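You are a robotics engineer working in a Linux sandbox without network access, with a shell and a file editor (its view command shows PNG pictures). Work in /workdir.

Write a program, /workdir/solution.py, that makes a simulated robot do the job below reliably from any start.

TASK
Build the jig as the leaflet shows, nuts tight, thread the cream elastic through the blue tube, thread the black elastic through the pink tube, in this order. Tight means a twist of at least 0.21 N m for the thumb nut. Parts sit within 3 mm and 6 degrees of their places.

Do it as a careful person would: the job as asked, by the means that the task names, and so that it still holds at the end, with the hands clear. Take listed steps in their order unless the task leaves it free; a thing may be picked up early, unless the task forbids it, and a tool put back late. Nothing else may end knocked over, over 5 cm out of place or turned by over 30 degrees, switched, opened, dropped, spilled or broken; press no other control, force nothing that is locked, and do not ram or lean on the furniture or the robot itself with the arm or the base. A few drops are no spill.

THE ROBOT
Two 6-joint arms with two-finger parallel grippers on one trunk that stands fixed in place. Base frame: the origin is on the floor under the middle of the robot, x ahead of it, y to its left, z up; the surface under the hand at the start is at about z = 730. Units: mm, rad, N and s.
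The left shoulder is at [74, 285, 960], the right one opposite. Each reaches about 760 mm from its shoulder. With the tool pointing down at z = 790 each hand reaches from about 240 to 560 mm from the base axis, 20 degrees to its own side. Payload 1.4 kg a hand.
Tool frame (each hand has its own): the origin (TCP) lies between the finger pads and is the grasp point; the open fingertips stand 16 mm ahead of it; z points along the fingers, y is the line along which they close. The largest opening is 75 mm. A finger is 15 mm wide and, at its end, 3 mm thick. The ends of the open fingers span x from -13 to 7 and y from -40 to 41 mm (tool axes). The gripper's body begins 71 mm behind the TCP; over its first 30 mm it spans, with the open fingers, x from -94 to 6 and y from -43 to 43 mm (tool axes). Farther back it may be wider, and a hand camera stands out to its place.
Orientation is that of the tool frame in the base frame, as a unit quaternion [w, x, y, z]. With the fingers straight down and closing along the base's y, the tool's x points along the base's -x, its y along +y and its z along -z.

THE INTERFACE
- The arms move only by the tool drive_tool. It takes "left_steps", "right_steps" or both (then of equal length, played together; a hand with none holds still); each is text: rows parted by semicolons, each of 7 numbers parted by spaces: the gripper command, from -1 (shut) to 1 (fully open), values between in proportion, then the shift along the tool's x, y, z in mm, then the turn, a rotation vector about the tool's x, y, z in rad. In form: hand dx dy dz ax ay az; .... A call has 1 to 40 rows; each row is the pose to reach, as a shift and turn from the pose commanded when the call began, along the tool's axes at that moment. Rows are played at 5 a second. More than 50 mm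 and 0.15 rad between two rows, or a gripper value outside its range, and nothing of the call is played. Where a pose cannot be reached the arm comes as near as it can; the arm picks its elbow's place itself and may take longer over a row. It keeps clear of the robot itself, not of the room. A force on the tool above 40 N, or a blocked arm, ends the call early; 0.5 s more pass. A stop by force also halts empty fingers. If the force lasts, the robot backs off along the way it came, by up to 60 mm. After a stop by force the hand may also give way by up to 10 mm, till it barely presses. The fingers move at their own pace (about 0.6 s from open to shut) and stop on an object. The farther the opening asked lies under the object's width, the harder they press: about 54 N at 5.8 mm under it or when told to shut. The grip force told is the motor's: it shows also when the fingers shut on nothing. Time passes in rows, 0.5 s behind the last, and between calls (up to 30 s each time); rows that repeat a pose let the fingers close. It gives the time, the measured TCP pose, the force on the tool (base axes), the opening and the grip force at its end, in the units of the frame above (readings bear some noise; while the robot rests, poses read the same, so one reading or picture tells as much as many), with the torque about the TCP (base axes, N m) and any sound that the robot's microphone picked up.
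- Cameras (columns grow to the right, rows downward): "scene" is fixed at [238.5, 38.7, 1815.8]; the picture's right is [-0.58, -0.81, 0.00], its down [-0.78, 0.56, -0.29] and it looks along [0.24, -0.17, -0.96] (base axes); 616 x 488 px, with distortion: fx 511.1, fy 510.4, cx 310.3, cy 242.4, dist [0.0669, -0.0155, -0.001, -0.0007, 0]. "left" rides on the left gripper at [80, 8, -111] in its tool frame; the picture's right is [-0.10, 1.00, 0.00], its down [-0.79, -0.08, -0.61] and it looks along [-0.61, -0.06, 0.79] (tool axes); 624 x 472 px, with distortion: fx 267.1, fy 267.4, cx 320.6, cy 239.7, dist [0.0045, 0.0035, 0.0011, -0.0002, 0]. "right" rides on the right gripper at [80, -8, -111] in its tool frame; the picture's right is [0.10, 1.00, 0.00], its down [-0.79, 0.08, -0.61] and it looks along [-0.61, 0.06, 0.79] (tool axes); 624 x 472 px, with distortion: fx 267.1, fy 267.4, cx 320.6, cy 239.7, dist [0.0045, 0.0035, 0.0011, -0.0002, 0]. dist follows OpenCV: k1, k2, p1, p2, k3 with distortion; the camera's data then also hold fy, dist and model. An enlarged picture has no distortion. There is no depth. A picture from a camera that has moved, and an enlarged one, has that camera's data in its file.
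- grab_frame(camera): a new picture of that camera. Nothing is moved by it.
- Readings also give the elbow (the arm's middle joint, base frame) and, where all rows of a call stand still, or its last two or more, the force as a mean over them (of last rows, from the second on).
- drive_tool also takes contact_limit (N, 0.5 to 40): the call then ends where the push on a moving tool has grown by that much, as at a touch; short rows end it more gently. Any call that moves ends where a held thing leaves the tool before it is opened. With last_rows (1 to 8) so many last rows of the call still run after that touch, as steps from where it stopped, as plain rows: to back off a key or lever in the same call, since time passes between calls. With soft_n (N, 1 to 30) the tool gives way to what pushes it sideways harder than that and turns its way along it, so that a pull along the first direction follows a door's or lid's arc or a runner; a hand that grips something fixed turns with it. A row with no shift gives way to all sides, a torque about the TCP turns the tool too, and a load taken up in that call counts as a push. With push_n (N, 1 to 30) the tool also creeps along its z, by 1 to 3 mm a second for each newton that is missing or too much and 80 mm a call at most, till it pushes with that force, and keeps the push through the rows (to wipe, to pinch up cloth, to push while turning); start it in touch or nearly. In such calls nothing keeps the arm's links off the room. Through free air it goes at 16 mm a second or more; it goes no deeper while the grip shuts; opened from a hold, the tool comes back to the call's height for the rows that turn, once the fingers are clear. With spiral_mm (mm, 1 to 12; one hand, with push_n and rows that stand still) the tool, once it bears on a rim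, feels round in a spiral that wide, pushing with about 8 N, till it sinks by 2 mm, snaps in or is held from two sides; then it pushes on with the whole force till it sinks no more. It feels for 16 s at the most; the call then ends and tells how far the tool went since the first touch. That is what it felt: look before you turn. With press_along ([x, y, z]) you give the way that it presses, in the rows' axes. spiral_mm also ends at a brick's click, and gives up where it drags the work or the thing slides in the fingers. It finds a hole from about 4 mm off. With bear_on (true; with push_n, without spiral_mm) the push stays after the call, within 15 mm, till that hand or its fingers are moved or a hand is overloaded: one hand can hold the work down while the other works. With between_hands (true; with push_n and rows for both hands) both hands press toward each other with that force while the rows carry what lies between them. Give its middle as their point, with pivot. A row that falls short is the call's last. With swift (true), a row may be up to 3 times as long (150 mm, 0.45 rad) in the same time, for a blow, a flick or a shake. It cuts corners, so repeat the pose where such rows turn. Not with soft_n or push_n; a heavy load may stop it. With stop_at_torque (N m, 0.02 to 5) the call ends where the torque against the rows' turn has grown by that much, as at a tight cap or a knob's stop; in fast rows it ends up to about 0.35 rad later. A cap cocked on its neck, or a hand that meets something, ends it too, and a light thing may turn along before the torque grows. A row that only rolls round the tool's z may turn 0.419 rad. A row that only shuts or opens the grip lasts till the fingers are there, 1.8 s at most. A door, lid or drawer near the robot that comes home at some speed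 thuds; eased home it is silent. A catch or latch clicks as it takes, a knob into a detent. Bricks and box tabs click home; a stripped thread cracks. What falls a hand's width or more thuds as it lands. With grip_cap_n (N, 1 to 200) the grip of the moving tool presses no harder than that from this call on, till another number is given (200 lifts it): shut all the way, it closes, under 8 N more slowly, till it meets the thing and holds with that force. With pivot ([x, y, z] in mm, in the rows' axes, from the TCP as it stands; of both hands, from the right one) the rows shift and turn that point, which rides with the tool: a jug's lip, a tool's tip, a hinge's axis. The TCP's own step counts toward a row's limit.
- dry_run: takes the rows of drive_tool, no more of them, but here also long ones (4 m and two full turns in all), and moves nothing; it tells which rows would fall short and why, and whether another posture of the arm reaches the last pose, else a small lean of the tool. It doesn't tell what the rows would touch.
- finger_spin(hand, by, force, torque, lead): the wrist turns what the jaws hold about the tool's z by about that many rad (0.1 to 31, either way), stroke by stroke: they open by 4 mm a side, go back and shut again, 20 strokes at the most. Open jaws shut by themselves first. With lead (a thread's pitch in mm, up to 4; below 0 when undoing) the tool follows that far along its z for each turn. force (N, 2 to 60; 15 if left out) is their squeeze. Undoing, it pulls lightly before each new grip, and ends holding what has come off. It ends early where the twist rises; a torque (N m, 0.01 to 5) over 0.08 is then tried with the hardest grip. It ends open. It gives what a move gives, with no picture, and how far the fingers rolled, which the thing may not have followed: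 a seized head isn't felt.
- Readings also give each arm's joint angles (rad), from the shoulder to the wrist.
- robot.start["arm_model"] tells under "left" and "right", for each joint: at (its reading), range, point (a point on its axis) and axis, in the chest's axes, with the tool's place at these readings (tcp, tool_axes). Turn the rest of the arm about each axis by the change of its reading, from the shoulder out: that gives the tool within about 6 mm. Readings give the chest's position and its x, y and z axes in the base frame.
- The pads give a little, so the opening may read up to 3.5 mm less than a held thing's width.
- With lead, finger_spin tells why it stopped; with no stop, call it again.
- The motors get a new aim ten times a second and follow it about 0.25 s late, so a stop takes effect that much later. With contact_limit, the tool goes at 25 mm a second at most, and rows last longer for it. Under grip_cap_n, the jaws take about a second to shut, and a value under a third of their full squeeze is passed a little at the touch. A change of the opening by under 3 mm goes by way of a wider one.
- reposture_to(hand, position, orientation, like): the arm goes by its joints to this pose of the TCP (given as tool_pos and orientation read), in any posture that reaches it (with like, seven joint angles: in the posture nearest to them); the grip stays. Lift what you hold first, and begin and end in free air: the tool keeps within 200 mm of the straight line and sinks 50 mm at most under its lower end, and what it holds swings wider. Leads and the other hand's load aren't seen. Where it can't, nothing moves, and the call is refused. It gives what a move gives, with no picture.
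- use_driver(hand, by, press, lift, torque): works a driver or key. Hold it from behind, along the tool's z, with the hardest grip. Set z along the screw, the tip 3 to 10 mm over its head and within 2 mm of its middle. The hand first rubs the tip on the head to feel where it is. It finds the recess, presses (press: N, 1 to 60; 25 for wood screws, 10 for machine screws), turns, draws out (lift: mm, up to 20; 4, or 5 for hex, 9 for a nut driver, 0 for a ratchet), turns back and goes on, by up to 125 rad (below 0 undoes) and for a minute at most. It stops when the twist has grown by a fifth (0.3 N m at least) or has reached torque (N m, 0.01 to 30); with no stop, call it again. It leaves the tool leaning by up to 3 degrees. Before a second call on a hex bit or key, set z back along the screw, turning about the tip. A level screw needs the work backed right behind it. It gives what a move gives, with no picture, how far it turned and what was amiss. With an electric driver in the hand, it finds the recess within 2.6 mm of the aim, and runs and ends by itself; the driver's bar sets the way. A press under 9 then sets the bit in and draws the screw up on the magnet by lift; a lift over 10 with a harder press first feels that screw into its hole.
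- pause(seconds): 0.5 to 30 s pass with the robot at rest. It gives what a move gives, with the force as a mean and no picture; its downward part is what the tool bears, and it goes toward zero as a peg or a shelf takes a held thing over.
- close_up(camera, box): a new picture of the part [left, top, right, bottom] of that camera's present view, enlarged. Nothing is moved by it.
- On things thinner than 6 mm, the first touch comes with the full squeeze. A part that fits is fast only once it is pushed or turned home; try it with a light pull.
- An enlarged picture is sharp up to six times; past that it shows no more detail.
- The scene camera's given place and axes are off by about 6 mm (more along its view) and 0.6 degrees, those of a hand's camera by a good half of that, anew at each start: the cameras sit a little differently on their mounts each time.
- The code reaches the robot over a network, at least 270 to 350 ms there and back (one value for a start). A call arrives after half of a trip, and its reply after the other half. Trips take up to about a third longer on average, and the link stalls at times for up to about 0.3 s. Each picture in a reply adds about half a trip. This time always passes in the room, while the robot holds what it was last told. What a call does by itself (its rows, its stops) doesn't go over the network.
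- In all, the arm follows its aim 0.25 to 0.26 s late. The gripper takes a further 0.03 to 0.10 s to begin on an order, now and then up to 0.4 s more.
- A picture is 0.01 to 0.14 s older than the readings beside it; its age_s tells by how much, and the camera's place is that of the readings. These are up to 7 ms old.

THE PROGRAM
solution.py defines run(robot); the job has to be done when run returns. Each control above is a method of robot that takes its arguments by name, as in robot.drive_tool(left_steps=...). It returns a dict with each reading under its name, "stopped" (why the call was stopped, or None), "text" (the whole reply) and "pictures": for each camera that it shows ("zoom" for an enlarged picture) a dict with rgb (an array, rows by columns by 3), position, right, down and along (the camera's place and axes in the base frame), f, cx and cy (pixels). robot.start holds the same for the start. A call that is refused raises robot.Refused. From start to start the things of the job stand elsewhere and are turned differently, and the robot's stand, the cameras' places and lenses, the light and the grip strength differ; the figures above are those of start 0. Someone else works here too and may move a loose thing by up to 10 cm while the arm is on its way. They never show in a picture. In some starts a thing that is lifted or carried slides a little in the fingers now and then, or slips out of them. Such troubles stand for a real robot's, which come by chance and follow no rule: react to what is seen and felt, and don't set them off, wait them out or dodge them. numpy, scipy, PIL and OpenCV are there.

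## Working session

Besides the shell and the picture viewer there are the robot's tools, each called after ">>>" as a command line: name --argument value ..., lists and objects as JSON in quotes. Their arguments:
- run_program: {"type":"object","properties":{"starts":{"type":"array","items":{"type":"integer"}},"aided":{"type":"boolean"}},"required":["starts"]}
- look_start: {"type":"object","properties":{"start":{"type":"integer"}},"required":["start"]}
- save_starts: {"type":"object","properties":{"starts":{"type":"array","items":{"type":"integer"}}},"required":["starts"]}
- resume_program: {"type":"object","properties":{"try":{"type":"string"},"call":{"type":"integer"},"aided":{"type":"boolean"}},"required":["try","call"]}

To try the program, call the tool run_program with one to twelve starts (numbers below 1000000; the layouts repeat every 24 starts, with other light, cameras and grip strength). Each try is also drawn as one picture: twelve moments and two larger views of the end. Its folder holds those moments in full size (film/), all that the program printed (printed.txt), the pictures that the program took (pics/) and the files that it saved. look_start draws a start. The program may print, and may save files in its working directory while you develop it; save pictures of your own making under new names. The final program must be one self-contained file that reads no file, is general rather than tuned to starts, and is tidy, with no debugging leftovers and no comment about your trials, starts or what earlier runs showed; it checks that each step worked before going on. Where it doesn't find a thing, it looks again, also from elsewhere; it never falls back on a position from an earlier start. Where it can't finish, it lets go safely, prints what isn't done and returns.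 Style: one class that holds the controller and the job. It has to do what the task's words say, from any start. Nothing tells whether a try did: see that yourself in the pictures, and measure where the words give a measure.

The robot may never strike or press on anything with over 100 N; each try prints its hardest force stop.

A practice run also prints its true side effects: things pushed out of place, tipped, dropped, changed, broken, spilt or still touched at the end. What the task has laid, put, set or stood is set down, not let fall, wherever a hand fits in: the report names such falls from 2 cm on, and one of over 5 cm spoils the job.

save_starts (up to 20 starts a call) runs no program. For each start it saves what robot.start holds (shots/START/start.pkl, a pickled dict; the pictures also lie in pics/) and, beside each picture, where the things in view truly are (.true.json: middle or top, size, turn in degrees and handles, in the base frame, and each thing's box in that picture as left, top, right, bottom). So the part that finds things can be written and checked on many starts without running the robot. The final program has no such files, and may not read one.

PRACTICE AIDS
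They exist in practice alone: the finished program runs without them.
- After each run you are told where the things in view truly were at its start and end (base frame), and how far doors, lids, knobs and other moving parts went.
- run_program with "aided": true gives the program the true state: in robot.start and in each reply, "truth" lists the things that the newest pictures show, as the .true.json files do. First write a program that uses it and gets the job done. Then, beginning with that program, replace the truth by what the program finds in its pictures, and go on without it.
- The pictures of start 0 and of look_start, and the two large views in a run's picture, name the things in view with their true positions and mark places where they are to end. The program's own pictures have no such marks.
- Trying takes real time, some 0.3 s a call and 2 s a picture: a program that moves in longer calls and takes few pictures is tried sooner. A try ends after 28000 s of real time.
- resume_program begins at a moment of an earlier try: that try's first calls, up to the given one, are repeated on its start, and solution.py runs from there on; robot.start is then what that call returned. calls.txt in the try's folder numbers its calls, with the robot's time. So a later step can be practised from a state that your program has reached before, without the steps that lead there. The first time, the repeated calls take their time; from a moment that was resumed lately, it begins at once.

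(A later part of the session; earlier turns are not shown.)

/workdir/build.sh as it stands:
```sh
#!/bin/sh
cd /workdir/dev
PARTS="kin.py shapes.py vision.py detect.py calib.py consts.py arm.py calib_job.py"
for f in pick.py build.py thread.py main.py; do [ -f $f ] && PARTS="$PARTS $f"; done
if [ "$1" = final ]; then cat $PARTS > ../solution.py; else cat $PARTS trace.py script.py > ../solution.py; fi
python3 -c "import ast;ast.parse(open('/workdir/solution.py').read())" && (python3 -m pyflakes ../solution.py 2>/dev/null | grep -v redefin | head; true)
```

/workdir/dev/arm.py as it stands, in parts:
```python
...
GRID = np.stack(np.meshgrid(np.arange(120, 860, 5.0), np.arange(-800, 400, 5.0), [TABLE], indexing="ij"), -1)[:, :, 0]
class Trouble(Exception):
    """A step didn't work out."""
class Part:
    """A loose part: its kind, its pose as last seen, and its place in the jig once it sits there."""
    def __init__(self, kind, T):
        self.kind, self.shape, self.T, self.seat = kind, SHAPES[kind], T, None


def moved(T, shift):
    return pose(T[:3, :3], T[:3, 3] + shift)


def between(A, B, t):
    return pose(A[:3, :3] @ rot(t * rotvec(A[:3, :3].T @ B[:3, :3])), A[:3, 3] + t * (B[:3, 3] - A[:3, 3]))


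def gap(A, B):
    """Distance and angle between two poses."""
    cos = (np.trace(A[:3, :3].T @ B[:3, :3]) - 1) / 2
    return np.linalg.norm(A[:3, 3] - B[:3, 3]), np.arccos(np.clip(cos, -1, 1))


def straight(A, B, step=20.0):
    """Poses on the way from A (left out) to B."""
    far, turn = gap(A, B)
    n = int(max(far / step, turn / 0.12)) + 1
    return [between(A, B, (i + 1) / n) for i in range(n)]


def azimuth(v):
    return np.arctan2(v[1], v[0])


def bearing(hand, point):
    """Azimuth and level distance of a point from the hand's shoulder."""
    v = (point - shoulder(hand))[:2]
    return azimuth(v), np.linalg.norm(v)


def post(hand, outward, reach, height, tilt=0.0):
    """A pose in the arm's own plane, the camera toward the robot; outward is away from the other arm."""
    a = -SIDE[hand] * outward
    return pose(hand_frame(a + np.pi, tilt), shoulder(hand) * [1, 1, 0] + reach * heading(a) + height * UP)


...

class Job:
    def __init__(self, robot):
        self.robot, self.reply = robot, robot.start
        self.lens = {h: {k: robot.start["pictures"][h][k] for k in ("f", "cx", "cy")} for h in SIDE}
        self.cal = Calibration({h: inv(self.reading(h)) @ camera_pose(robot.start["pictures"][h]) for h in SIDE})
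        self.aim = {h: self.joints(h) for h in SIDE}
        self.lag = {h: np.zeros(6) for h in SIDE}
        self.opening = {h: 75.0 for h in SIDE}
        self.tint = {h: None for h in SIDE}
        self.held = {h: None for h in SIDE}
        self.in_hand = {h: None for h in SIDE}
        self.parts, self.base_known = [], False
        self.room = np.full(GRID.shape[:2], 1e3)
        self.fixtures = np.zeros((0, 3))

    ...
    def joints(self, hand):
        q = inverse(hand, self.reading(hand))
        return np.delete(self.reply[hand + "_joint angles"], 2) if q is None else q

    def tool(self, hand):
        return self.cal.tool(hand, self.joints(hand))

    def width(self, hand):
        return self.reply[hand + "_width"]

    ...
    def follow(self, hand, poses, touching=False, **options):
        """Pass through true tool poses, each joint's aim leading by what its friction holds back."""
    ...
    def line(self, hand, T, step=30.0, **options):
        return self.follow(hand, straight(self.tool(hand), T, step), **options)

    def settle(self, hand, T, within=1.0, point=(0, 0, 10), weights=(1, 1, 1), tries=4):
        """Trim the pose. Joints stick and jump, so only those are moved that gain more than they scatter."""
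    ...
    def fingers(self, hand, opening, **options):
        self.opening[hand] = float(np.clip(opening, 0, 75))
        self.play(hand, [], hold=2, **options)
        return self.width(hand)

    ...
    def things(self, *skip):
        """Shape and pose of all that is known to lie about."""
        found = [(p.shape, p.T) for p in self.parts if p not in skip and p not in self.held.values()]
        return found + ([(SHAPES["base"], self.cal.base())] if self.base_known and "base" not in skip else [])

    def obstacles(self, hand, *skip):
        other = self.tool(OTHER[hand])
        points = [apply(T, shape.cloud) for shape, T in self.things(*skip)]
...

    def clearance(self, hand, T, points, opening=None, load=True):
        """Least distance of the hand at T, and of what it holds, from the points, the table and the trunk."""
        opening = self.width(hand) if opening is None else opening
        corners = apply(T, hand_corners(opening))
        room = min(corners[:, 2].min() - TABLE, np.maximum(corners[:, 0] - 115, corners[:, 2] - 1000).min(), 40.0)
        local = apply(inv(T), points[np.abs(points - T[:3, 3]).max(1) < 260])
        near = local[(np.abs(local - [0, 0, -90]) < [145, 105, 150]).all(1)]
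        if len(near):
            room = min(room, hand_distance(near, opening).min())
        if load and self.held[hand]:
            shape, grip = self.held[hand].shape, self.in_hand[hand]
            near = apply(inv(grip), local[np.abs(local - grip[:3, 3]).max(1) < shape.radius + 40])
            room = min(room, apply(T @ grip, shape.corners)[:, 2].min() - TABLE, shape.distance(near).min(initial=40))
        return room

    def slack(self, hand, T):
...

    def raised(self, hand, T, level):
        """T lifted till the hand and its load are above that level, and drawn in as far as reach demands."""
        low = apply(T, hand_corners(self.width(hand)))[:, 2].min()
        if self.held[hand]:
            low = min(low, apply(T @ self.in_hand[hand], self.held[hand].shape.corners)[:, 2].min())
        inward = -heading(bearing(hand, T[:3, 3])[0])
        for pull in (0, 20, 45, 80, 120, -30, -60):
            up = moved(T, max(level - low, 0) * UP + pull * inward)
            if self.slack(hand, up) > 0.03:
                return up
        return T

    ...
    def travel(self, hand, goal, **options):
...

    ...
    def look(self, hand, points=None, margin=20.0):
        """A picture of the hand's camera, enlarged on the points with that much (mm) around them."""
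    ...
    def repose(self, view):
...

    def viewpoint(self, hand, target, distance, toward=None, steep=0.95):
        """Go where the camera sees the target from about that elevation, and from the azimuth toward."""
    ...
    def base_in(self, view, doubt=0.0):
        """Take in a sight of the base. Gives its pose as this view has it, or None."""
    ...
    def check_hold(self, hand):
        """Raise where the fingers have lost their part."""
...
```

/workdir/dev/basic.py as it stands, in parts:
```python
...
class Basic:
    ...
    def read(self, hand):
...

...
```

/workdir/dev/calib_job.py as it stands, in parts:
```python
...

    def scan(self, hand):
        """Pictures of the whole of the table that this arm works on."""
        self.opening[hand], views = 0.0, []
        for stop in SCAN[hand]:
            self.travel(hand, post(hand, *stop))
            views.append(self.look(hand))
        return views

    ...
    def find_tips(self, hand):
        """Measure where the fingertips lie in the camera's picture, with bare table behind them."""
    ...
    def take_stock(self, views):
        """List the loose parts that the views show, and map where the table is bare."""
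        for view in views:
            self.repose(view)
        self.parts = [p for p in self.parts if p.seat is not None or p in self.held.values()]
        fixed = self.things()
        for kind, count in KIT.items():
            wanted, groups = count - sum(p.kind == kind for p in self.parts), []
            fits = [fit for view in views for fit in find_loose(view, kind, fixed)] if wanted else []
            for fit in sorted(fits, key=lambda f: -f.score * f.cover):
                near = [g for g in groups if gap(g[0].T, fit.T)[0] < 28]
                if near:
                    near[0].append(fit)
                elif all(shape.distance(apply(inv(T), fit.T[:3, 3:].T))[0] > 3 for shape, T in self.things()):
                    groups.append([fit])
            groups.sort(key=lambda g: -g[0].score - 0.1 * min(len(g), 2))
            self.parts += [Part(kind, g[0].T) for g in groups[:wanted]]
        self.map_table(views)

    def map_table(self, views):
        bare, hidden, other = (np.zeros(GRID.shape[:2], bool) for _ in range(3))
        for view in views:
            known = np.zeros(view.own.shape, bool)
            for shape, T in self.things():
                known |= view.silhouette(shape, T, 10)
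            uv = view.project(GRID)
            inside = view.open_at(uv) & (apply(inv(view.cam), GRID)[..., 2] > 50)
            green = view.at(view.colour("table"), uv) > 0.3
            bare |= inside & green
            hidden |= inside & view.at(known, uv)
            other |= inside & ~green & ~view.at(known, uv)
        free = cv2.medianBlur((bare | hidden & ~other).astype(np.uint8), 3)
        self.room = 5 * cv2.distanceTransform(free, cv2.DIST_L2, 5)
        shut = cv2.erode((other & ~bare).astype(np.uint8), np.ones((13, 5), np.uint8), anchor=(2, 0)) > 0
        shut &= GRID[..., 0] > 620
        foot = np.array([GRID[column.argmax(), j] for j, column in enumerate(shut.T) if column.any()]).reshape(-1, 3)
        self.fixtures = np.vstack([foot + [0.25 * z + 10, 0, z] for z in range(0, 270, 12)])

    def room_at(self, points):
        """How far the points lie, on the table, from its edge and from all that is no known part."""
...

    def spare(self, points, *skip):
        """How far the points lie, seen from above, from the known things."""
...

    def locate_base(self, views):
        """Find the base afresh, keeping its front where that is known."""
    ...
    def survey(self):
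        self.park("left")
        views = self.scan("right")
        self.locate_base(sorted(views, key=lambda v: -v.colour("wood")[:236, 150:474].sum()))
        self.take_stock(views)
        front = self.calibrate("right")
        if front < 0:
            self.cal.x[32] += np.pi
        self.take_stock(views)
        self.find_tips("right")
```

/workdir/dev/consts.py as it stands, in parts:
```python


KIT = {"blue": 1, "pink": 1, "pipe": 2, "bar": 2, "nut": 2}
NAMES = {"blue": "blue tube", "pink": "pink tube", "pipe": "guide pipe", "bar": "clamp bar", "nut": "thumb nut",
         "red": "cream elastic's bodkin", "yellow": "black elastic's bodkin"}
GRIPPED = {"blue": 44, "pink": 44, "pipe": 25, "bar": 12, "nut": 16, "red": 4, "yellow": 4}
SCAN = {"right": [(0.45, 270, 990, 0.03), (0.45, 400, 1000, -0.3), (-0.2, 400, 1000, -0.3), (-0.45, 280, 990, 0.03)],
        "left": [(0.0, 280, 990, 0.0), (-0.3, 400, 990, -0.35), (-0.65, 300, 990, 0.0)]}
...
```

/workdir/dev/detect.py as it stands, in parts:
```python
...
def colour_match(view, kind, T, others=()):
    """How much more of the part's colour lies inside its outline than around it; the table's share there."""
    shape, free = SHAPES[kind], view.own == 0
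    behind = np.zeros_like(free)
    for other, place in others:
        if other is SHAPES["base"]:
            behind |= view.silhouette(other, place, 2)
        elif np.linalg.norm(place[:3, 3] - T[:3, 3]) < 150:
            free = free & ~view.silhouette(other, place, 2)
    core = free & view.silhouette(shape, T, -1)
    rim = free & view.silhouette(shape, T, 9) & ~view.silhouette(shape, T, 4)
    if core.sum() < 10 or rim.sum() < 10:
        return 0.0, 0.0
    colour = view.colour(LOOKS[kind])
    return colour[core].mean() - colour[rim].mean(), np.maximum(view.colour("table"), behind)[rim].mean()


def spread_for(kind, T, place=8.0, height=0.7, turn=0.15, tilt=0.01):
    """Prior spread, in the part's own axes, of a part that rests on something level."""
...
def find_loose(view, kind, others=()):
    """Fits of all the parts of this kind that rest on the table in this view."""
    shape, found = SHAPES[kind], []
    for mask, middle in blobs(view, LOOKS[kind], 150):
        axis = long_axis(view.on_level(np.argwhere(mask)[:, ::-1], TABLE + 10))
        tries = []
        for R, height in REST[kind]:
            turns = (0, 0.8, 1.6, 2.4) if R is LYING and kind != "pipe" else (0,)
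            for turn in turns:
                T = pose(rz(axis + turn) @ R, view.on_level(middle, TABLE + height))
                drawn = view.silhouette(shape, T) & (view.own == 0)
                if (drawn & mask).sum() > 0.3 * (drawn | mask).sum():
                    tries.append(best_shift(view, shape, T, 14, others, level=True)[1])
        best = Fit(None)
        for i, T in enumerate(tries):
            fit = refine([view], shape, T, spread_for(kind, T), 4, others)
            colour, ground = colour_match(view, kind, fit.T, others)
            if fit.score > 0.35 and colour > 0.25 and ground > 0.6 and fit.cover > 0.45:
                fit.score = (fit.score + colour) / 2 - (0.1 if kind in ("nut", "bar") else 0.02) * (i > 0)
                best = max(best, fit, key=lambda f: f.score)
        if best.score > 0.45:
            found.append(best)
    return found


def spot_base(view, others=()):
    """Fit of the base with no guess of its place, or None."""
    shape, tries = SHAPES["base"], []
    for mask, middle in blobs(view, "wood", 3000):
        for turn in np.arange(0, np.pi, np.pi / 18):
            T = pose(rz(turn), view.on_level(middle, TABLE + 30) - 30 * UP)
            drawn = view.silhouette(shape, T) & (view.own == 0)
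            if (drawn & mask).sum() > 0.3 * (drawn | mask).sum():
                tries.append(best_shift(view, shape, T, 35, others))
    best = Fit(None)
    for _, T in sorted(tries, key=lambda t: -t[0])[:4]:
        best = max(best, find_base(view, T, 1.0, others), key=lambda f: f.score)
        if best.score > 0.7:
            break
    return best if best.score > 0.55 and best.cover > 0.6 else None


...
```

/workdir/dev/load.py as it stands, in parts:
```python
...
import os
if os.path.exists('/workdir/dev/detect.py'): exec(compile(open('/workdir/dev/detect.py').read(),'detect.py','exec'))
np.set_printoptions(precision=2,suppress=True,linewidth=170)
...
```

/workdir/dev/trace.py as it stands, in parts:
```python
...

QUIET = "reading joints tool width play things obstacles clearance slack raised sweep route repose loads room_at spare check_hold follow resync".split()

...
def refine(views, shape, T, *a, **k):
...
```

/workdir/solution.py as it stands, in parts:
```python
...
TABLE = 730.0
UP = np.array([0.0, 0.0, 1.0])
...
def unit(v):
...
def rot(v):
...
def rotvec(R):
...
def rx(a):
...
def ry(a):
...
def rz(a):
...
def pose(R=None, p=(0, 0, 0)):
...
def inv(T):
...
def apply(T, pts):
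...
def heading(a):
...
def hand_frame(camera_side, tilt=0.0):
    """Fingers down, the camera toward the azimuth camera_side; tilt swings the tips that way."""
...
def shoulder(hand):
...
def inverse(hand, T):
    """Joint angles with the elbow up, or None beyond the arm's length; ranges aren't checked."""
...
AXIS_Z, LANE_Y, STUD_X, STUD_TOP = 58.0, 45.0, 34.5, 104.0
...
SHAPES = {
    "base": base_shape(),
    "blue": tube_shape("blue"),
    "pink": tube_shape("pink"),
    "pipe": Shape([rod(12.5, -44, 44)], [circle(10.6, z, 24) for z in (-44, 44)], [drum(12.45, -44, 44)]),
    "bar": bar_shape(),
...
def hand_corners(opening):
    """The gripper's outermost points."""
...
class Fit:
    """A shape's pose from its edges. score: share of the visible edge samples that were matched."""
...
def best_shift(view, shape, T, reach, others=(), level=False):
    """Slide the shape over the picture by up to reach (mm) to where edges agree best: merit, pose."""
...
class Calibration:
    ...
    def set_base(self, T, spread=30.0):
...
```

```bash
cd /workdir; python3 - <<'E'
s=open('/workdir/dev/detect.py').read()
i=s.index('        best = Fit(None)\n        for i, T in enumerate(tries)'); j=s.index('def spot_base')
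s=s[:i]+'''        for T, usual in tries:
            fit = refine([view], shape, T, spread_for(kind, T), 4, others)
            colour, ground = colour_match(view, kind, fit.T, others)
            if fit.score > 0.35 and colour > 0.25 and ground > 0.6 and fit.cover > 0.45:
                fit.score = (fit.score + colour) / 2 - 0.1 * (not usual)
                found.append(fit)
    return sorted(found, key=lambda f: -f.score)


'''+s[j:]
s=s.replace('''tries.append(best_shift(view, shape, T, 14, others, level=True)[1])''','''tries.append((best_shift(view, shape, T, 14, others, level=True)[1], R[2, 2] > 0.9))''')
s=s.replace('"""Fits of all the parts of this kind that rest on the table in this view."""','"""Fits, best first, of what may be a part of this kind resting on the table."""')
s=s.replace('''        return 0.0, 0.0
    colour = view''','''        return np.nan, 0.0
    colour = view''')
open('/workdir/dev/detect.py','w').write(s)
s=open('/workdir/dev/calib_job.py').read()
i=s.index('        for kind, count in KIT.items():'); j=s.index('        self.map_table(views)')
s=s[:i]+'''        for kind, count in KIT.items():
            ranked = []
            if sum(p.kind == kind for p in self.parts) < count:
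                for fit in (fit for view in views for fit in find_loose(view, kind, fixed)):
                    shares = [colour_match(view, kind, fit.T, fixed)[0] for view in views]
                    ranked.append((fit.score + np.nanmean(shares) + 0.2 * fit.cover, fit.T))
            for merit, T in sorted(ranked, key=lambda r: -r[0]):
                apart = all(shape.distance(apply(inv(at), T[:3, 3:].T))[0] > 4 for shape, at in self.things())
                if merit > 0.9 and apart and len(self.of_kind(kind)) < count and self.stranger(kind, T, 34):
                    self.parts.append(Part(kind, T))
'''+s[j:]
s=s.replace('''    def map_table(self''','''    def of_kind(self, kind):
        return [p for p in self.parts if p.kind == kind]

    def stranger(self, kind, T, apart, *skip):
        """Whether no listed part of that kind lies so near to T."""
        return all(gap(p.T, T)[0] > apart for p in self.of_kind(kind) if p not in skip)

    def map_table(self''')
s=s.replace('''        self.take_stock(views)
        self.find_tips("right")
''','''        self.take_stock(views)
        self.find_tips("right")
        if len(self.parts) < sum(KIT.values()):
            self.recount()

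    def recount(self):
        """Look the table over again, from other places than before."""
        self.rounds += 1
        views = self.scan("right", 0.13 * (-1) ** self.rounds, 25.0 * (self.rounds % 3 - 1))
        self.locate_base(views)
        self.take_stock(views)
''')
s=s.replace('''    def scan(self, hand):''','''    def scan(self, hand, aside=0.0, farther=0.0):''')
s=s.replace('''        for stop in SCAN[hand]:
            self.travel(hand, post(hand, *stop))''','''        for outward, reach, height, tilt in SCAN[hand]:
            self.travel(hand, post(hand, outward + aside, reach + farther, height, tilt))''')
s=s.replace("self.locate_base(sorted(views, key=lambda v: -v.colour(\"wood\")[:236, 150:474].sum()))","self.locate_base(views)")
s=s.replace('''        for view in views:
            self.repose(view)
            fit = spot_base(view)''','''        for view in sorted(views, key=lambda v: -v.colour("wood")[40:300, 150:474].sum()):
            self.repose(view)
            fit = spot_base(view)''')
open('/workdir/dev/calib_job.py','w').write(s)
s=open('/workdir/dev/arm.py').read()
s=s.replace("self.parts, self.base_known = [], False","self.parts, self.base_known, self.rounds, self.site = [], False, 0, None")
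s=s.replace('''    def clearance(self, hand, T, points, opening=None, load=True):
        """Least distance of the hand at T, and of what it holds, from the points, the table and the trunk."""''','''    def clearance(self, hand, T, points, opening=None, floor=TABLE):
        """Least distance of the hand at T, and of what it holds, from the points, the floor and the trunk."""''')
s=s.replace("corners[:, 2].min() - TABLE, np.max","corners[:, 2].min() - floor, np.max")
s=s.replace("        if load and self.held[hand]:","        if self.held[hand]:")
s=s.replace("[:, 2].min() - TABLE, shape.distance","[:, 2].min() - floor, shape.distance")
s=s.replace('''        self.kind, self.shape, self.T, self.seat = kind, SHAPES[kind], T, None
''','''        self.kind, self.shape, self.T, self.seat = kind, SHAPES[kind], T, None

    @property
    def upright(self):
        return abs(self.T[2, 2]) > 0.7

    def points(self, T=None):
        return apply(self.T if T is None else T, self.shape.cloud)
''')
open('/workdir/dev/arm.py','w').write(s)
E
cat > dev/pick.py <<'E'

    # ------------------------------------------------------------ taking and setting down

    def grasps(self, part, T, to_fit):
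        """Ways to take the part at T, as tool pose, opening and cost: to fit it, or just to move it."""
        kind, middle, found = part.kind, T[:3, 3], []
        upright = abs(T[2, 2]) > 0.7
        around = np.arange(24) * np.pi / 12

        def add(side, tilt, touch, opening, cost=0.0, pad=(0, 0, 10)):
            R = hand_frame(side, np.radians(tilt))
            G = pose(R, touch - R @ pad)
            found.append((moved(G, max(TABLE + 2.5 - apply(G, hand_corners(opening))[:, 2].min(), 0) * UP), opening, cost))

        if kind == "bar":
            axis = azimuth(T[:3, 0])
            for side in (axis, axis + np.pi):
                if to_fit:
                    add(side, 0, middle, 42)
                    continue
                for tilt in (0, -20, -40, -55):
                    for skew in (0, -0.4, 0.4, -0.8, 0.8):
                        for along in (0, 30):
                            add(side + skew, tilt, middle + along * heading(side), 42 + 41 * abs(skew),
                                8 * abs(skew) + along / 15)
        elif kind == "nut":
            for side in around:
                for tilt in (0,) if to_fit else (0, -20, -40, -50):
                    add(side, tilt, middle, 54)
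        elif not upright:
            for side in azimuth(T[:3, 2]) + np.array([0, np.pi]):
                for tilt in (0, -15) if to_fit else (0, -20, -40):
                    if kind == "pipe" and to_fit:
                        add(side, -tilt, middle - 28 * heading(side) - 4 * UP, 48, pad=(7, 0, 16))
                    else:
                        add(side, tilt, middle - 5 * UP, 48 if kind == "pipe" else 68, pad=(0, 0, 14))
                        for skew in () if to_fit else (-0.4, 0.4):
                            add(side + skew, tilt, middle - 5 * UP, 75, 4, pad=(0, 0, 14))
        else:
            for side in around:
                if not to_fit:
                    for tilt in (0, -20, -40, -55):
                        add(side, tilt, middle + (26 if kind == "pipe" else 6) * UP, 55 if kind == "pipe" else 72)
                elif kind == "pipe":
                    for tilt in (-65, -72, -58):
                        add(side, tilt, middle + 28 * UP - 4 * heading(side), 55, abs(tilt + 65) / 5, (7, 0, 16))
                else:
                    add(side, -55, middle + 10 * heading(side), 72, pad=(0, 0, 0))
        return found

    def best_grasp(self, hand, grasps, points, rise=55.0):
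        """The grasp with the most room and reach: its room, tool pose and opening, or None."""
        q, ranked, best = self.joints(hand), [], (-np.inf, None)
        for G, opening, cost in grasps:
            reach = min(self.slack(hand, G), self.slack(hand, moved(G, rise * UP)) + 0.02)
            if reach > 0.07:
                ranked.append((25 * min(reach, 0.3) - cost - np.abs(inverse(hand, G) - q).max(), G, opening))
        for merit, G, opening in sorted(ranked, key=lambda r: -r[0]):
            if merit + 14 < best[0]:
                break
            room = min(self.clearance(hand, moved(G, z * UP), points, opening, TABLE - 20) for z in (0, rise / 2, rise))
            merit += min(room, 14) - 30 * (room < 4)
            if merit > best[0]:
                best = merit, (room, G, opening)
        return best[1]

    def sight(self, hand, part, low=False):
        """Look at the part where it is expected and correct its pose. False where it isn't there."""
        view, others = self.look(hand, apply(part.T, part.shape.corners), 28), self.things(part)
        spread = spread_for(part.kind, part.T, 2.5, 2.0) if low else spread_for(part.kind, part.T, 6.0, 1.0)
        T = best_shift(view, part.shape, part.T, 14, others, level=not low)[1]
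        fits = [refine([view], part.shape, start, spread, 4, others) for start in (part.T, T)]
        fit = max(fits, key=lambda f: f.score)
        fit = refine([view], part.shape, fit.T, spread, 2, others)
        if fit.score > 0.5 and colour_match(view, part.kind, fit.T, others)[0] > 0.2:
            part.T = level(fit.T, part.T)
            return True
        return False

    def search(self, hand, part):
        """Find a part that isn't where it was: first nearby, then all over the table."""
        for distance, steep in ((300, 1.1), (380, 0.9)):
            self.viewpoint(hand, np.r_[part.T[:2, 3], TABLE + 10], distance, steep=steep)
            fits = find_loose(self.look(hand), part.kind, self.things(part))
            fits = [f for f in fits if f.score > 0.55 and self.stranger(part.kind, f.T, 30, part)]
            if fits and gap(fits[0].T, part.T)[0] < 220:
                part.T = fits[0].T
                return
        self.recount()
        raise Trouble("the " + NAMES[part.kind] + " wasn't where it had been")

    def pick(self, hand, part, to_fit):
        """Take the part up. False where no grasp serves."""
        seen = False
        for _ in range(5):
            choice = self.best_grasp(hand, self.grasps(part, part.T, to_fit), self.obstacles(hand, part))
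            if choice is None or choice[0] < 4:
                return False
            _, G, self.opening[hand] = choice
            before, low = part.T, G[2, 2] > -0.85
            if low and not seen:
                self.viewpoint(hand, part.T[:3, 3], 210, azimuth(apply(G, [80, 0, -111]) - G[:3, 3]), 0.85)
                seen = self.sight(hand, part)
                if not seen:
                    self.search(hand, part)
                continue
            self.travel(hand, moved(G, (40 if low else 55) * UP), hold=3)
            if not self.sight(hand, part, low):
                seen = False
                self.search(hand, part)
                continue
            G = part.T @ inv(before) @ G
            if gap(before, part.T)[0] > 12 or gap(before, part.T)[1] > 0.2 or self.slack(hand, G) < 0.03:
                continue
            if self.close_on(hand, part, G):
                return True
            seen = False
        raise Trouble("the " + NAMES[part.kind] + " couldn't be taken up")

    def close_on(self, hand, part, G):
        self.follow(hand, [moved(G, z * UP) for z in (36, 22, 10, 0)], hold=3)
        if gap(self.tool(hand), G)[0] < 7:
            self.settle(hand, G)
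            grip, opening = inv(self.tool(hand)) @ part.T, self.opening[hand]
            if 0.75 < self.fingers(hand, 0) / GRIPPED[part.kind] < 1.9:
                self.held[hand], self.in_hand[hand] = part, squared(grip, part.kind)
                self.line(hand, moved(G, 30 * UP))
                self.check_hold(hand)
                return True
            self.fingers(hand, opening)
        self.line(hand, moved(G, 55 * UP))
        return False

    def let_go(self, hand, opening, back):
        """Open the fingers and draw the hand back by that shift."""
        part, T = self.held[hand], self.tool(hand)
        self.fingers(hand, opening)
        if part:
            part.T, self.held[hand] = T @ self.in_hand[hand], None
        self.line(hand, moved(T, back), hold=0)

    def free_spot(self, hand, part, rest):
        """A pose on the table for the held part, resting as in rest, handy and out of the base's way."""
        cells = GRID[::3, ::3].reshape(-1, 3)
        reach = np.linalg.norm(cells[:, :2] - shoulder(hand)[:2], axis=1)
        cells = cells[(reach > 250) & (reach < 430) & (self.room_at(cells) > 40) & (cells[:, 1] < 0)]
        site, points = self.cal.base() if self.site is None else self.site, self.obstacles(hand, part)
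        way = np.array([B[:2, 3] for B in straight(self.cal.base(), site)])
        local = np.abs(apply(inv(site), cells))
        merit = np.minimum(self.spare(cells, part), 110) + 0.5 * np.minimum(self.room_at(cells), 80)
        merit -= 0.08 * np.linalg.norm(cells - rest[:3, 3], axis=1)
        merit -= 2 * np.maximum(165 - cKDTree(way).query(cells[:, :2])[0], 0)
        merit -= 40 * (part.kind in ("pipe", "blue", "pink")) * (local[:, :2] < [260, 120]).all(1)
        facing = azimuth((rest @ inv(self.in_hand[hand]))[:3, 0])
        for cell in cells[np.argsort(-merit)[:60:2]]:
            for turn in (0, 0.5, -0.5, 1.0, -1.0, 1.5, -1.5):
                spin = rz(bearing(hand, cell)[0] + np.pi + turn - facing)
                T = pose(spin @ rest[:3, :3], [*cell[:2], rest[2, 3]])
                G, cloud = T @ inv(self.in_hand[hand]), part.points(T)[::5]
                if (min(self.slack(hand, moved(G, z * UP)) for z in (0, 50)) > 0.08
                        and self.spare(cloud, part).min() > 25 and self.room_at(cloud).min() > 15
                        and not in_the_way(cloud, straight(self.cal.base(), site))
                        and self.clearance(hand, G, points, 75, TABLE - 20) > 10):
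                    return T
        raise Trouble("no free place for the " + NAMES[part.kind])

    def put_down(self, hand):
        """Set the held part down on a free place, the way up that it was taken."""
        part = self.held[hand]
        rest = self.free_spot(hand, part, level(part.T @ inv(part.T) @ part.T, part.T))
        G = rest @ inv(self.in_hand[hand])
        self.travel(hand, moved(G, 30 * UP))
        self.check_hold(hand)
        self.follow(hand, [moved(G, z * UP) for z in (16, 6, 1, -2.5)], touching=True, hold=3)
        self.let_go(hand, min(self.width(hand) + 24, 75), 60 * UP)
        part.T = pose(rest[:3, :3], [*part.T[:2, 3], rest[2, 3]])

    def shift(self, part):
        """Move a part to a free place; where it is hemmed in, its nearest neighbour instead."""
        near = sorted((p for p in self.parts if p.seat is None), key=lambda p: gap(p.T, part.T)[0])
        for p in near[:3]:
            if self.pick("right", p, False):
                return self.put_down("right")
        raise Trouble("the " + NAMES[part.kind] + " can't be reached")

    def take(self, kind):
        """Take up a loose part of that kind so that it can be fitted."""
        for _ in range(4):
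            loose = [p for p in self.of_kind(kind) if p.seat is None]
            if not loose:
                self.recount()
                continue
            loose.sort(key=lambda p: bearing("right", p.T[:3, 3])[1])
            for part in loose:
                if self.pick("right", part, True):
                    return part
            self.shift(loose[0])
        raise Trouble("no " + NAMES[kind] + " could be taken up")

    def make_room(self, poses, opening):
        """Move the loose parts away that the right hand would meet in these poses."""
        for part in [p for p in self.parts if p.seat is None]:
            if min(self.clearance("right", T, part.points(), opening) for T in poses) < 10:
                self.shift(part)

    # ------------------------------------------------------------ moving the base within reach

    def reach_at(self, B):
        """Least joint slack over the poses that the job needs with the base at B."""
        d = heading(exit_side(B))
        least = min(self.slack("right", B @ T) for y in (-LANE_Y, LANE_Y) for T in pipe_poses(y))
        for s in (-1, 1):
            if least > 0:
                lane = s * LANE_Y * np.array([0, 1, 0])
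                least = min(
                    least, max(min(self.slack("right", B @ T) for T in tube_poses(s * LANE_Y, a)) for a in (0, np.pi)),
                    *(self.slack("right", B @ pose(hand_frame(robot_side(B) + a), [s * STUD_X, 0, 135])) for a in (-1, 0, 1)),
                    *(self.slack("left", B @ pose(hand_frame(azimuth(-d), -0.6), lane - x * d + 75 * UP)) for x in (50, 190)),
                    *(self.slack("right", B @ pose(hand_frame(azimuth(-d), -0.1), lane + x * d + 62 * UP)) for x in (62, 270)))
        return least

    def on_table(self, B, margin):
        """Whether the base at B, and the strip where the bodkins come out, lie on bare table."""
        strip = [x * heading(exit_side(B)) + [0, y, 0] for x in (100, 200, 300) for y in (-LANE_Y, LANE_Y)]
        return self.room_at(apply(B, np.vstack([FOOTPRINT, strip]))).min() >= margin

    def choose_site(self):
        """Where the base is to stand, and the parts that are in its way there."""
        now, loose = self.cal.base(), [(p, p.points()[::7]) for p in self.parts if p.seat is None]
        sites = [pose(rz(yaw), [x, y, TABLE]) for x in range(340, 470, 15) for y in range(-260, -100, 15)
                 for turn in np.radians(np.arange(88, 135, 8)) for yaw in (turn, turn - np.pi)]
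        best, tight = (np.inf, None, []), min(self.room_at(apply(now, FOOTPRINT)).min(), 10)
        for effort, B in sorted(((0.1 * gap(now, B)[0] + 25 * gap(now, B)[1], B) for B in sites), key=lambda s: s[0]):
            if effort > best[0]:
                break
            if not self.on_table(B, 15) or sum(in_the_way(c, [B]) for _, c in loose) * 50 + effort > best[0]:
                continue
            way, reach = drag_path(now, B), self.reach_at(B)
            if reach > 0.15 and all(self.room_at(apply(T, FOOTPRINT)).min() >= tight for T in way):
                blocking = [p for p, cloud in loose if in_the_way(cloud, way)]
                cost = effort + 50 * len(blocking) + 200 * max(0.3 - reach, 0)
                cost += sum(25 for p, c in loose if p.kind == "pipe" and p not in blocking
                            and (np.abs(apply(inv(B), p.T[:3, 3])[:2]) < [200, 110]).all())
                best = min(best, (cost, B, blocking), key=lambda b: b[0])
        if best[1] is None:
            raise Trouble("no place for the base within reach")
        return best[1:]

    def look_at_base(self, hand="right", doubt=0.4, toward=None):
        """Measure the base again; where it isn't found, look for it all over the table."""
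        for distance in (290, 380):
            self.viewpoint(hand, self.cal.base()[:3, 3] + 35 * UP, distance, toward)
            view = self.look(hand, apply(self.cal.base(), SHAPES["base"].corners), distance - 260)
            base = self.base_in(view, doubt)
            if base is not None:
                return view, base
            doubt = 1.0
        self.locate_base(self.scan("right"))
        raise Trouble("the base wasn't where it had been")

    def drag(self, site):
        """Slide the base toward the site, by a rail or, where that is out of reach, by a stud."""
        hand, now = "right", self.cal.base()
        points, best = self.obstacles(hand, "base"), (0.0, None)
        holds = [(side, 46.5, 38.0) for side in (-np.pi / 2, np.pi / 2)]
        holds += [(side, 61.0, 30.0) for side in np.arange(12) * np.pi / 6]
        for side, depth, opening in holds:
            way = drag_path(now, site if depth < 50 else pose(now[:3, :3], now[:3, 3] * 0.4 + site[:3, 3] * 0.6))
            for x in (-STUD_X, STUD_X):
                for tilt in (-25, -10, -40):
                    R = hand_frame(side, np.radians(tilt))
                    grip = pose(R, [x, 0, 0] - R @ [0, 0, 10] * [1, 1, 0])
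                    grip[2, 3] = depth - apply(grip, hand_corners(opening))[:, 2].min()
                    if min(self.slack(hand, moved(now @ grip, z * UP)) for z in (0, 65)) < 0.07:
                        continue
                    n, least = 0, 0.3
                    for B in way:
                        least_here = self.slack(hand, moved(B @ grip, 20 * UP))
                        if least_here < 0.07 or self.clearance(hand, B @ grip, points, opening) < 6:
                            break
                        n, least = n + 1, min(least, least_here)
                    merit = n / len(way) * (1.0 if depth < 50 else 0.35) + 0.2 * least * (n > 0)
                    if merit > best[0]:
                        best = merit, (grip, opening, way[:n])
        if best[1] is None:
            raise Trouble("the base can't be reached")
        grip, self.opening[hand], way = best[1]
        self.travel(hand, moved(now @ grip, 65 * UP), hold=3)
        base = self.base_in(self.look(hand, apply(now, SHAPES["base"].corners)), 0.3)
        if base is None or gap(base, now)[0] > 15:
            return
        G = base @ grip
        self.follow(hand, [moved(G, z * UP) for z in (48, 30, 14, 0)], hold=3)
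        if gap(self.tool(hand), G)[0] < 7 and self.fingers(hand, 0) > 4:
            grip = inv(base) @ self.tool(hand)
            self.follow(hand, [moved(B @ grip, 20 * UP) for B in [base] + way], touching=True, step=18, hold=3)
            got = level(self.tool(hand) @ inv(grip), base)
            beyond = moved(between(got, way[-1], 1.9) @ grip, 20 * UP)
            if self.slack(hand, beyond) > 0.03:
                self.follow(hand, [beyond], touching=True, step=12, hold=3)
            self.line(hand, self.tool(hand), touching=True)
            self.cal.set_base(level(self.tool(hand) @ inv(grip), base))
        self.let_go(hand, best[1][1], 70 * UP)

    def set_base_right(self):
        """Bring the base to where both arms can work on it."""
        for _ in range(8):
            now = self.cal.base()
            if self.reach_at(now) > 0.1 and self.on_table(now, 5):
                self.site = None
                return
            self.site, blocking = self.choose_site()
            if blocking:
                self.shift(blocking[0])
            else:
                self.drag(self.site)
                self.look_at_base(doubt=1.0)
        raise Trouble("the base couldn't be brought within reach")
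E
cat > dev/plan.py <<'E'


def level(T, like):
    """T with no more tilt than like has."""
    return pose(rz(rotvec(T[:3, :3] @ like[:3, :3].T)[2]) @ like[:3, :3], T[:3, 3])


def squared(grip, kind):
    """The pose in the hand that the flat pads force on a part: centred, its long axis across the closing line."""
    long = 0 if kind in ("bar", "red", "yellow") else 2
    axis = grip[:3, long]
    flat = unit(axis * [1, 0, 1])
    turn = rot(np.cross(axis, flat) / np.sinc(np.arccos(np.clip(axis @ flat, -1, 1)) / np.pi))
    pad = np.array([0, 0, 10.0])
    return pose(turn @ grip[:3, :3], (pad + turn @ (grip[:3, 3] - pad)) * [1, 0, 1])


FOOTPRINT = np.array([(x, y, 0) for x in np.linspace(-65, 65, 9) for y in np.linspace(-80, 80, 11)])


def in_the_way(cloud, way):
    """Whether the base, at any of these poses, comes near the points."""
    return any((np.abs(apply(inv(B), cloud)[:, :2]) < [65 + 24, 80 + 24]).all(1).any() for B in way)


def drag_path(A, B):
    """The base's poses from A to B; it turns mostly toward the end."""
    n = len(straight(A, B, 15))
    return [pose(between(A, B, t ** 1.5)[:3, :3], between(A, B, t)[:3, 3]) for t in np.arange(1, n + 1) / n]


def exit_side(B):
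    """Azimuth, in the base's own axes, of the pipes' end that is toward the right arm."""
    return 0.0 if B[1, 0] < 0 else np.pi


def robot_side(B):
    """Azimuth, in the base's own axes, of its long side's direction that is toward the robot."""
    return np.pi / 2 * np.sign(B[:2, 1] @ (shoulder("right") - B[:3, 3])[:2])


def lane_seat(y, side=0.0, lean=0.0):
    """A tube's or pipe's pose in the base, its axis toward side, rolled away from the studs by lean."""
    return pose(rx(-np.sign(y) * lean) @ hand_frame(side, np.pi / 2), [0, y, AXIS_Z])


def tube_poses(y, side):
    """The hand's usual poses, in the base's axes, when it lays a tube."""
    T = lane_seat(y, side, TUBE_LEAN) @ pose(ry(np.radians(-55)), [10, 0, 0])
    return [T, moved(T, 55 * UP)]


def pipe_poses(y):
    """The hand's usual poses, in the base's axes, when it slides a pipe in."""
    return [pose(hand_frame(0, tilt), [x, y, z]) for x, z, tilt in
            ((-120, 80, 0.44), (-118, 66, 0.44), (-88, 66, 0.44), (-57, 66, 0.44), (-85, 100, 0), (-50, 54, 0))]
E
cat >> dev/consts.py <<'E'
TUBE_LEAN = 0.22
E
python3 - <<'E'
s=open('/workdir/dev/pick.py').read()
s=s.replace("level(part.T @ inv(part.T) @ part.T, part.T)","part.T")
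open('/workdir/dev/pick.py','w').write(s)
s=open('/workdir/dev/arm.py').read()
i=s.index('class Job:')
open('/workdir/dev/arm.py','w').write(s[:i].rstrip()+'\n')
open('/workdir/dev/job.py','w').write('\n\n'+s[i:])
s=open('/workdir/dev/trace.py').read()
s=s.replace('check_hold follow resync"','check_hold follow resync grasps of_kind stranger reach_at on_table"')
open('/workdir/dev/trace.py','w').write(s)
E
sed -i 's/consts.py arm.py calib_job.py/consts.py arm.py plan.py job.py calib_job.py/' build.sh
cat > dev/script.py <<'E'

RESUME = None


def script(job):
    job.survey()
    job.set_base_right()
E
./build.sh; python3 -c "
exec(open('/workdir/solution.py').read())
print(tube_poses(45,0)[0], hand_frame(0,np.radians(35)))"
```

```text
[[ 0.8  0.   0.6  0. ]
 [ 0.1 -1.  -0.2 47.2]
 [ 0.6  0.2 -0.8 67.8]
 [ 0.   0.   0.   1. ]] [[ 0.8  0.   0.6]
 [ 0.  -1.   0. ]
 [ 0.6  0.  -0.8]]
```

```bash
cd /workdir; cat build.sh; wc -l dev/*.py; ls runs | tail -5
```

```text
#!/bin/sh
cd /workdir/dev
PARTS="kin.py shapes.py vision.py detect.py calib.py consts.py arm.py plan.py job.py calib_job.py"
for f in pick.py build.py thread.py main.py; do [ -f $f ] && PARTS="$PARTS $f"; done
if [ "$1" = final ]; then cat $PARTS > ../solution.py; else cat $PARTS trace.py script.py > ../solution.py; fi
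python3 -c "import ast;ast.parse(open('/workdir/solution.py').read())" && (python3 -m pyflakes ../solution.py 2>/dev/null | grep -v redefin | head; true)
    69 dev/arm.py
    81 dev/basic.py
    79 dev/calib.py
   138 dev/calib_job.py
    12 dev/consts.py
   145 dev/detect.py
    22 dev/e1.py
    31 dev/e2.py
    32 dev/e3.py
    34 dev/e4.py
    31 dev/e5.py
    37 dev/e6.py
    19 dev/evaldet.py
   270 dev/job.py
   109 dev/kin.py
    32 dev/load.py
     9 dev/mont.py
   318 dev/pick.py
    56 dev/plan.py
     7 dev/script.py
   204 dev/shapes.py
    17 dev/show.py
   138 dev/trace.py
   263 dev/vision.py
  2153 total
009_start6
010_start10
011_start1
011_start5
011_start8
```

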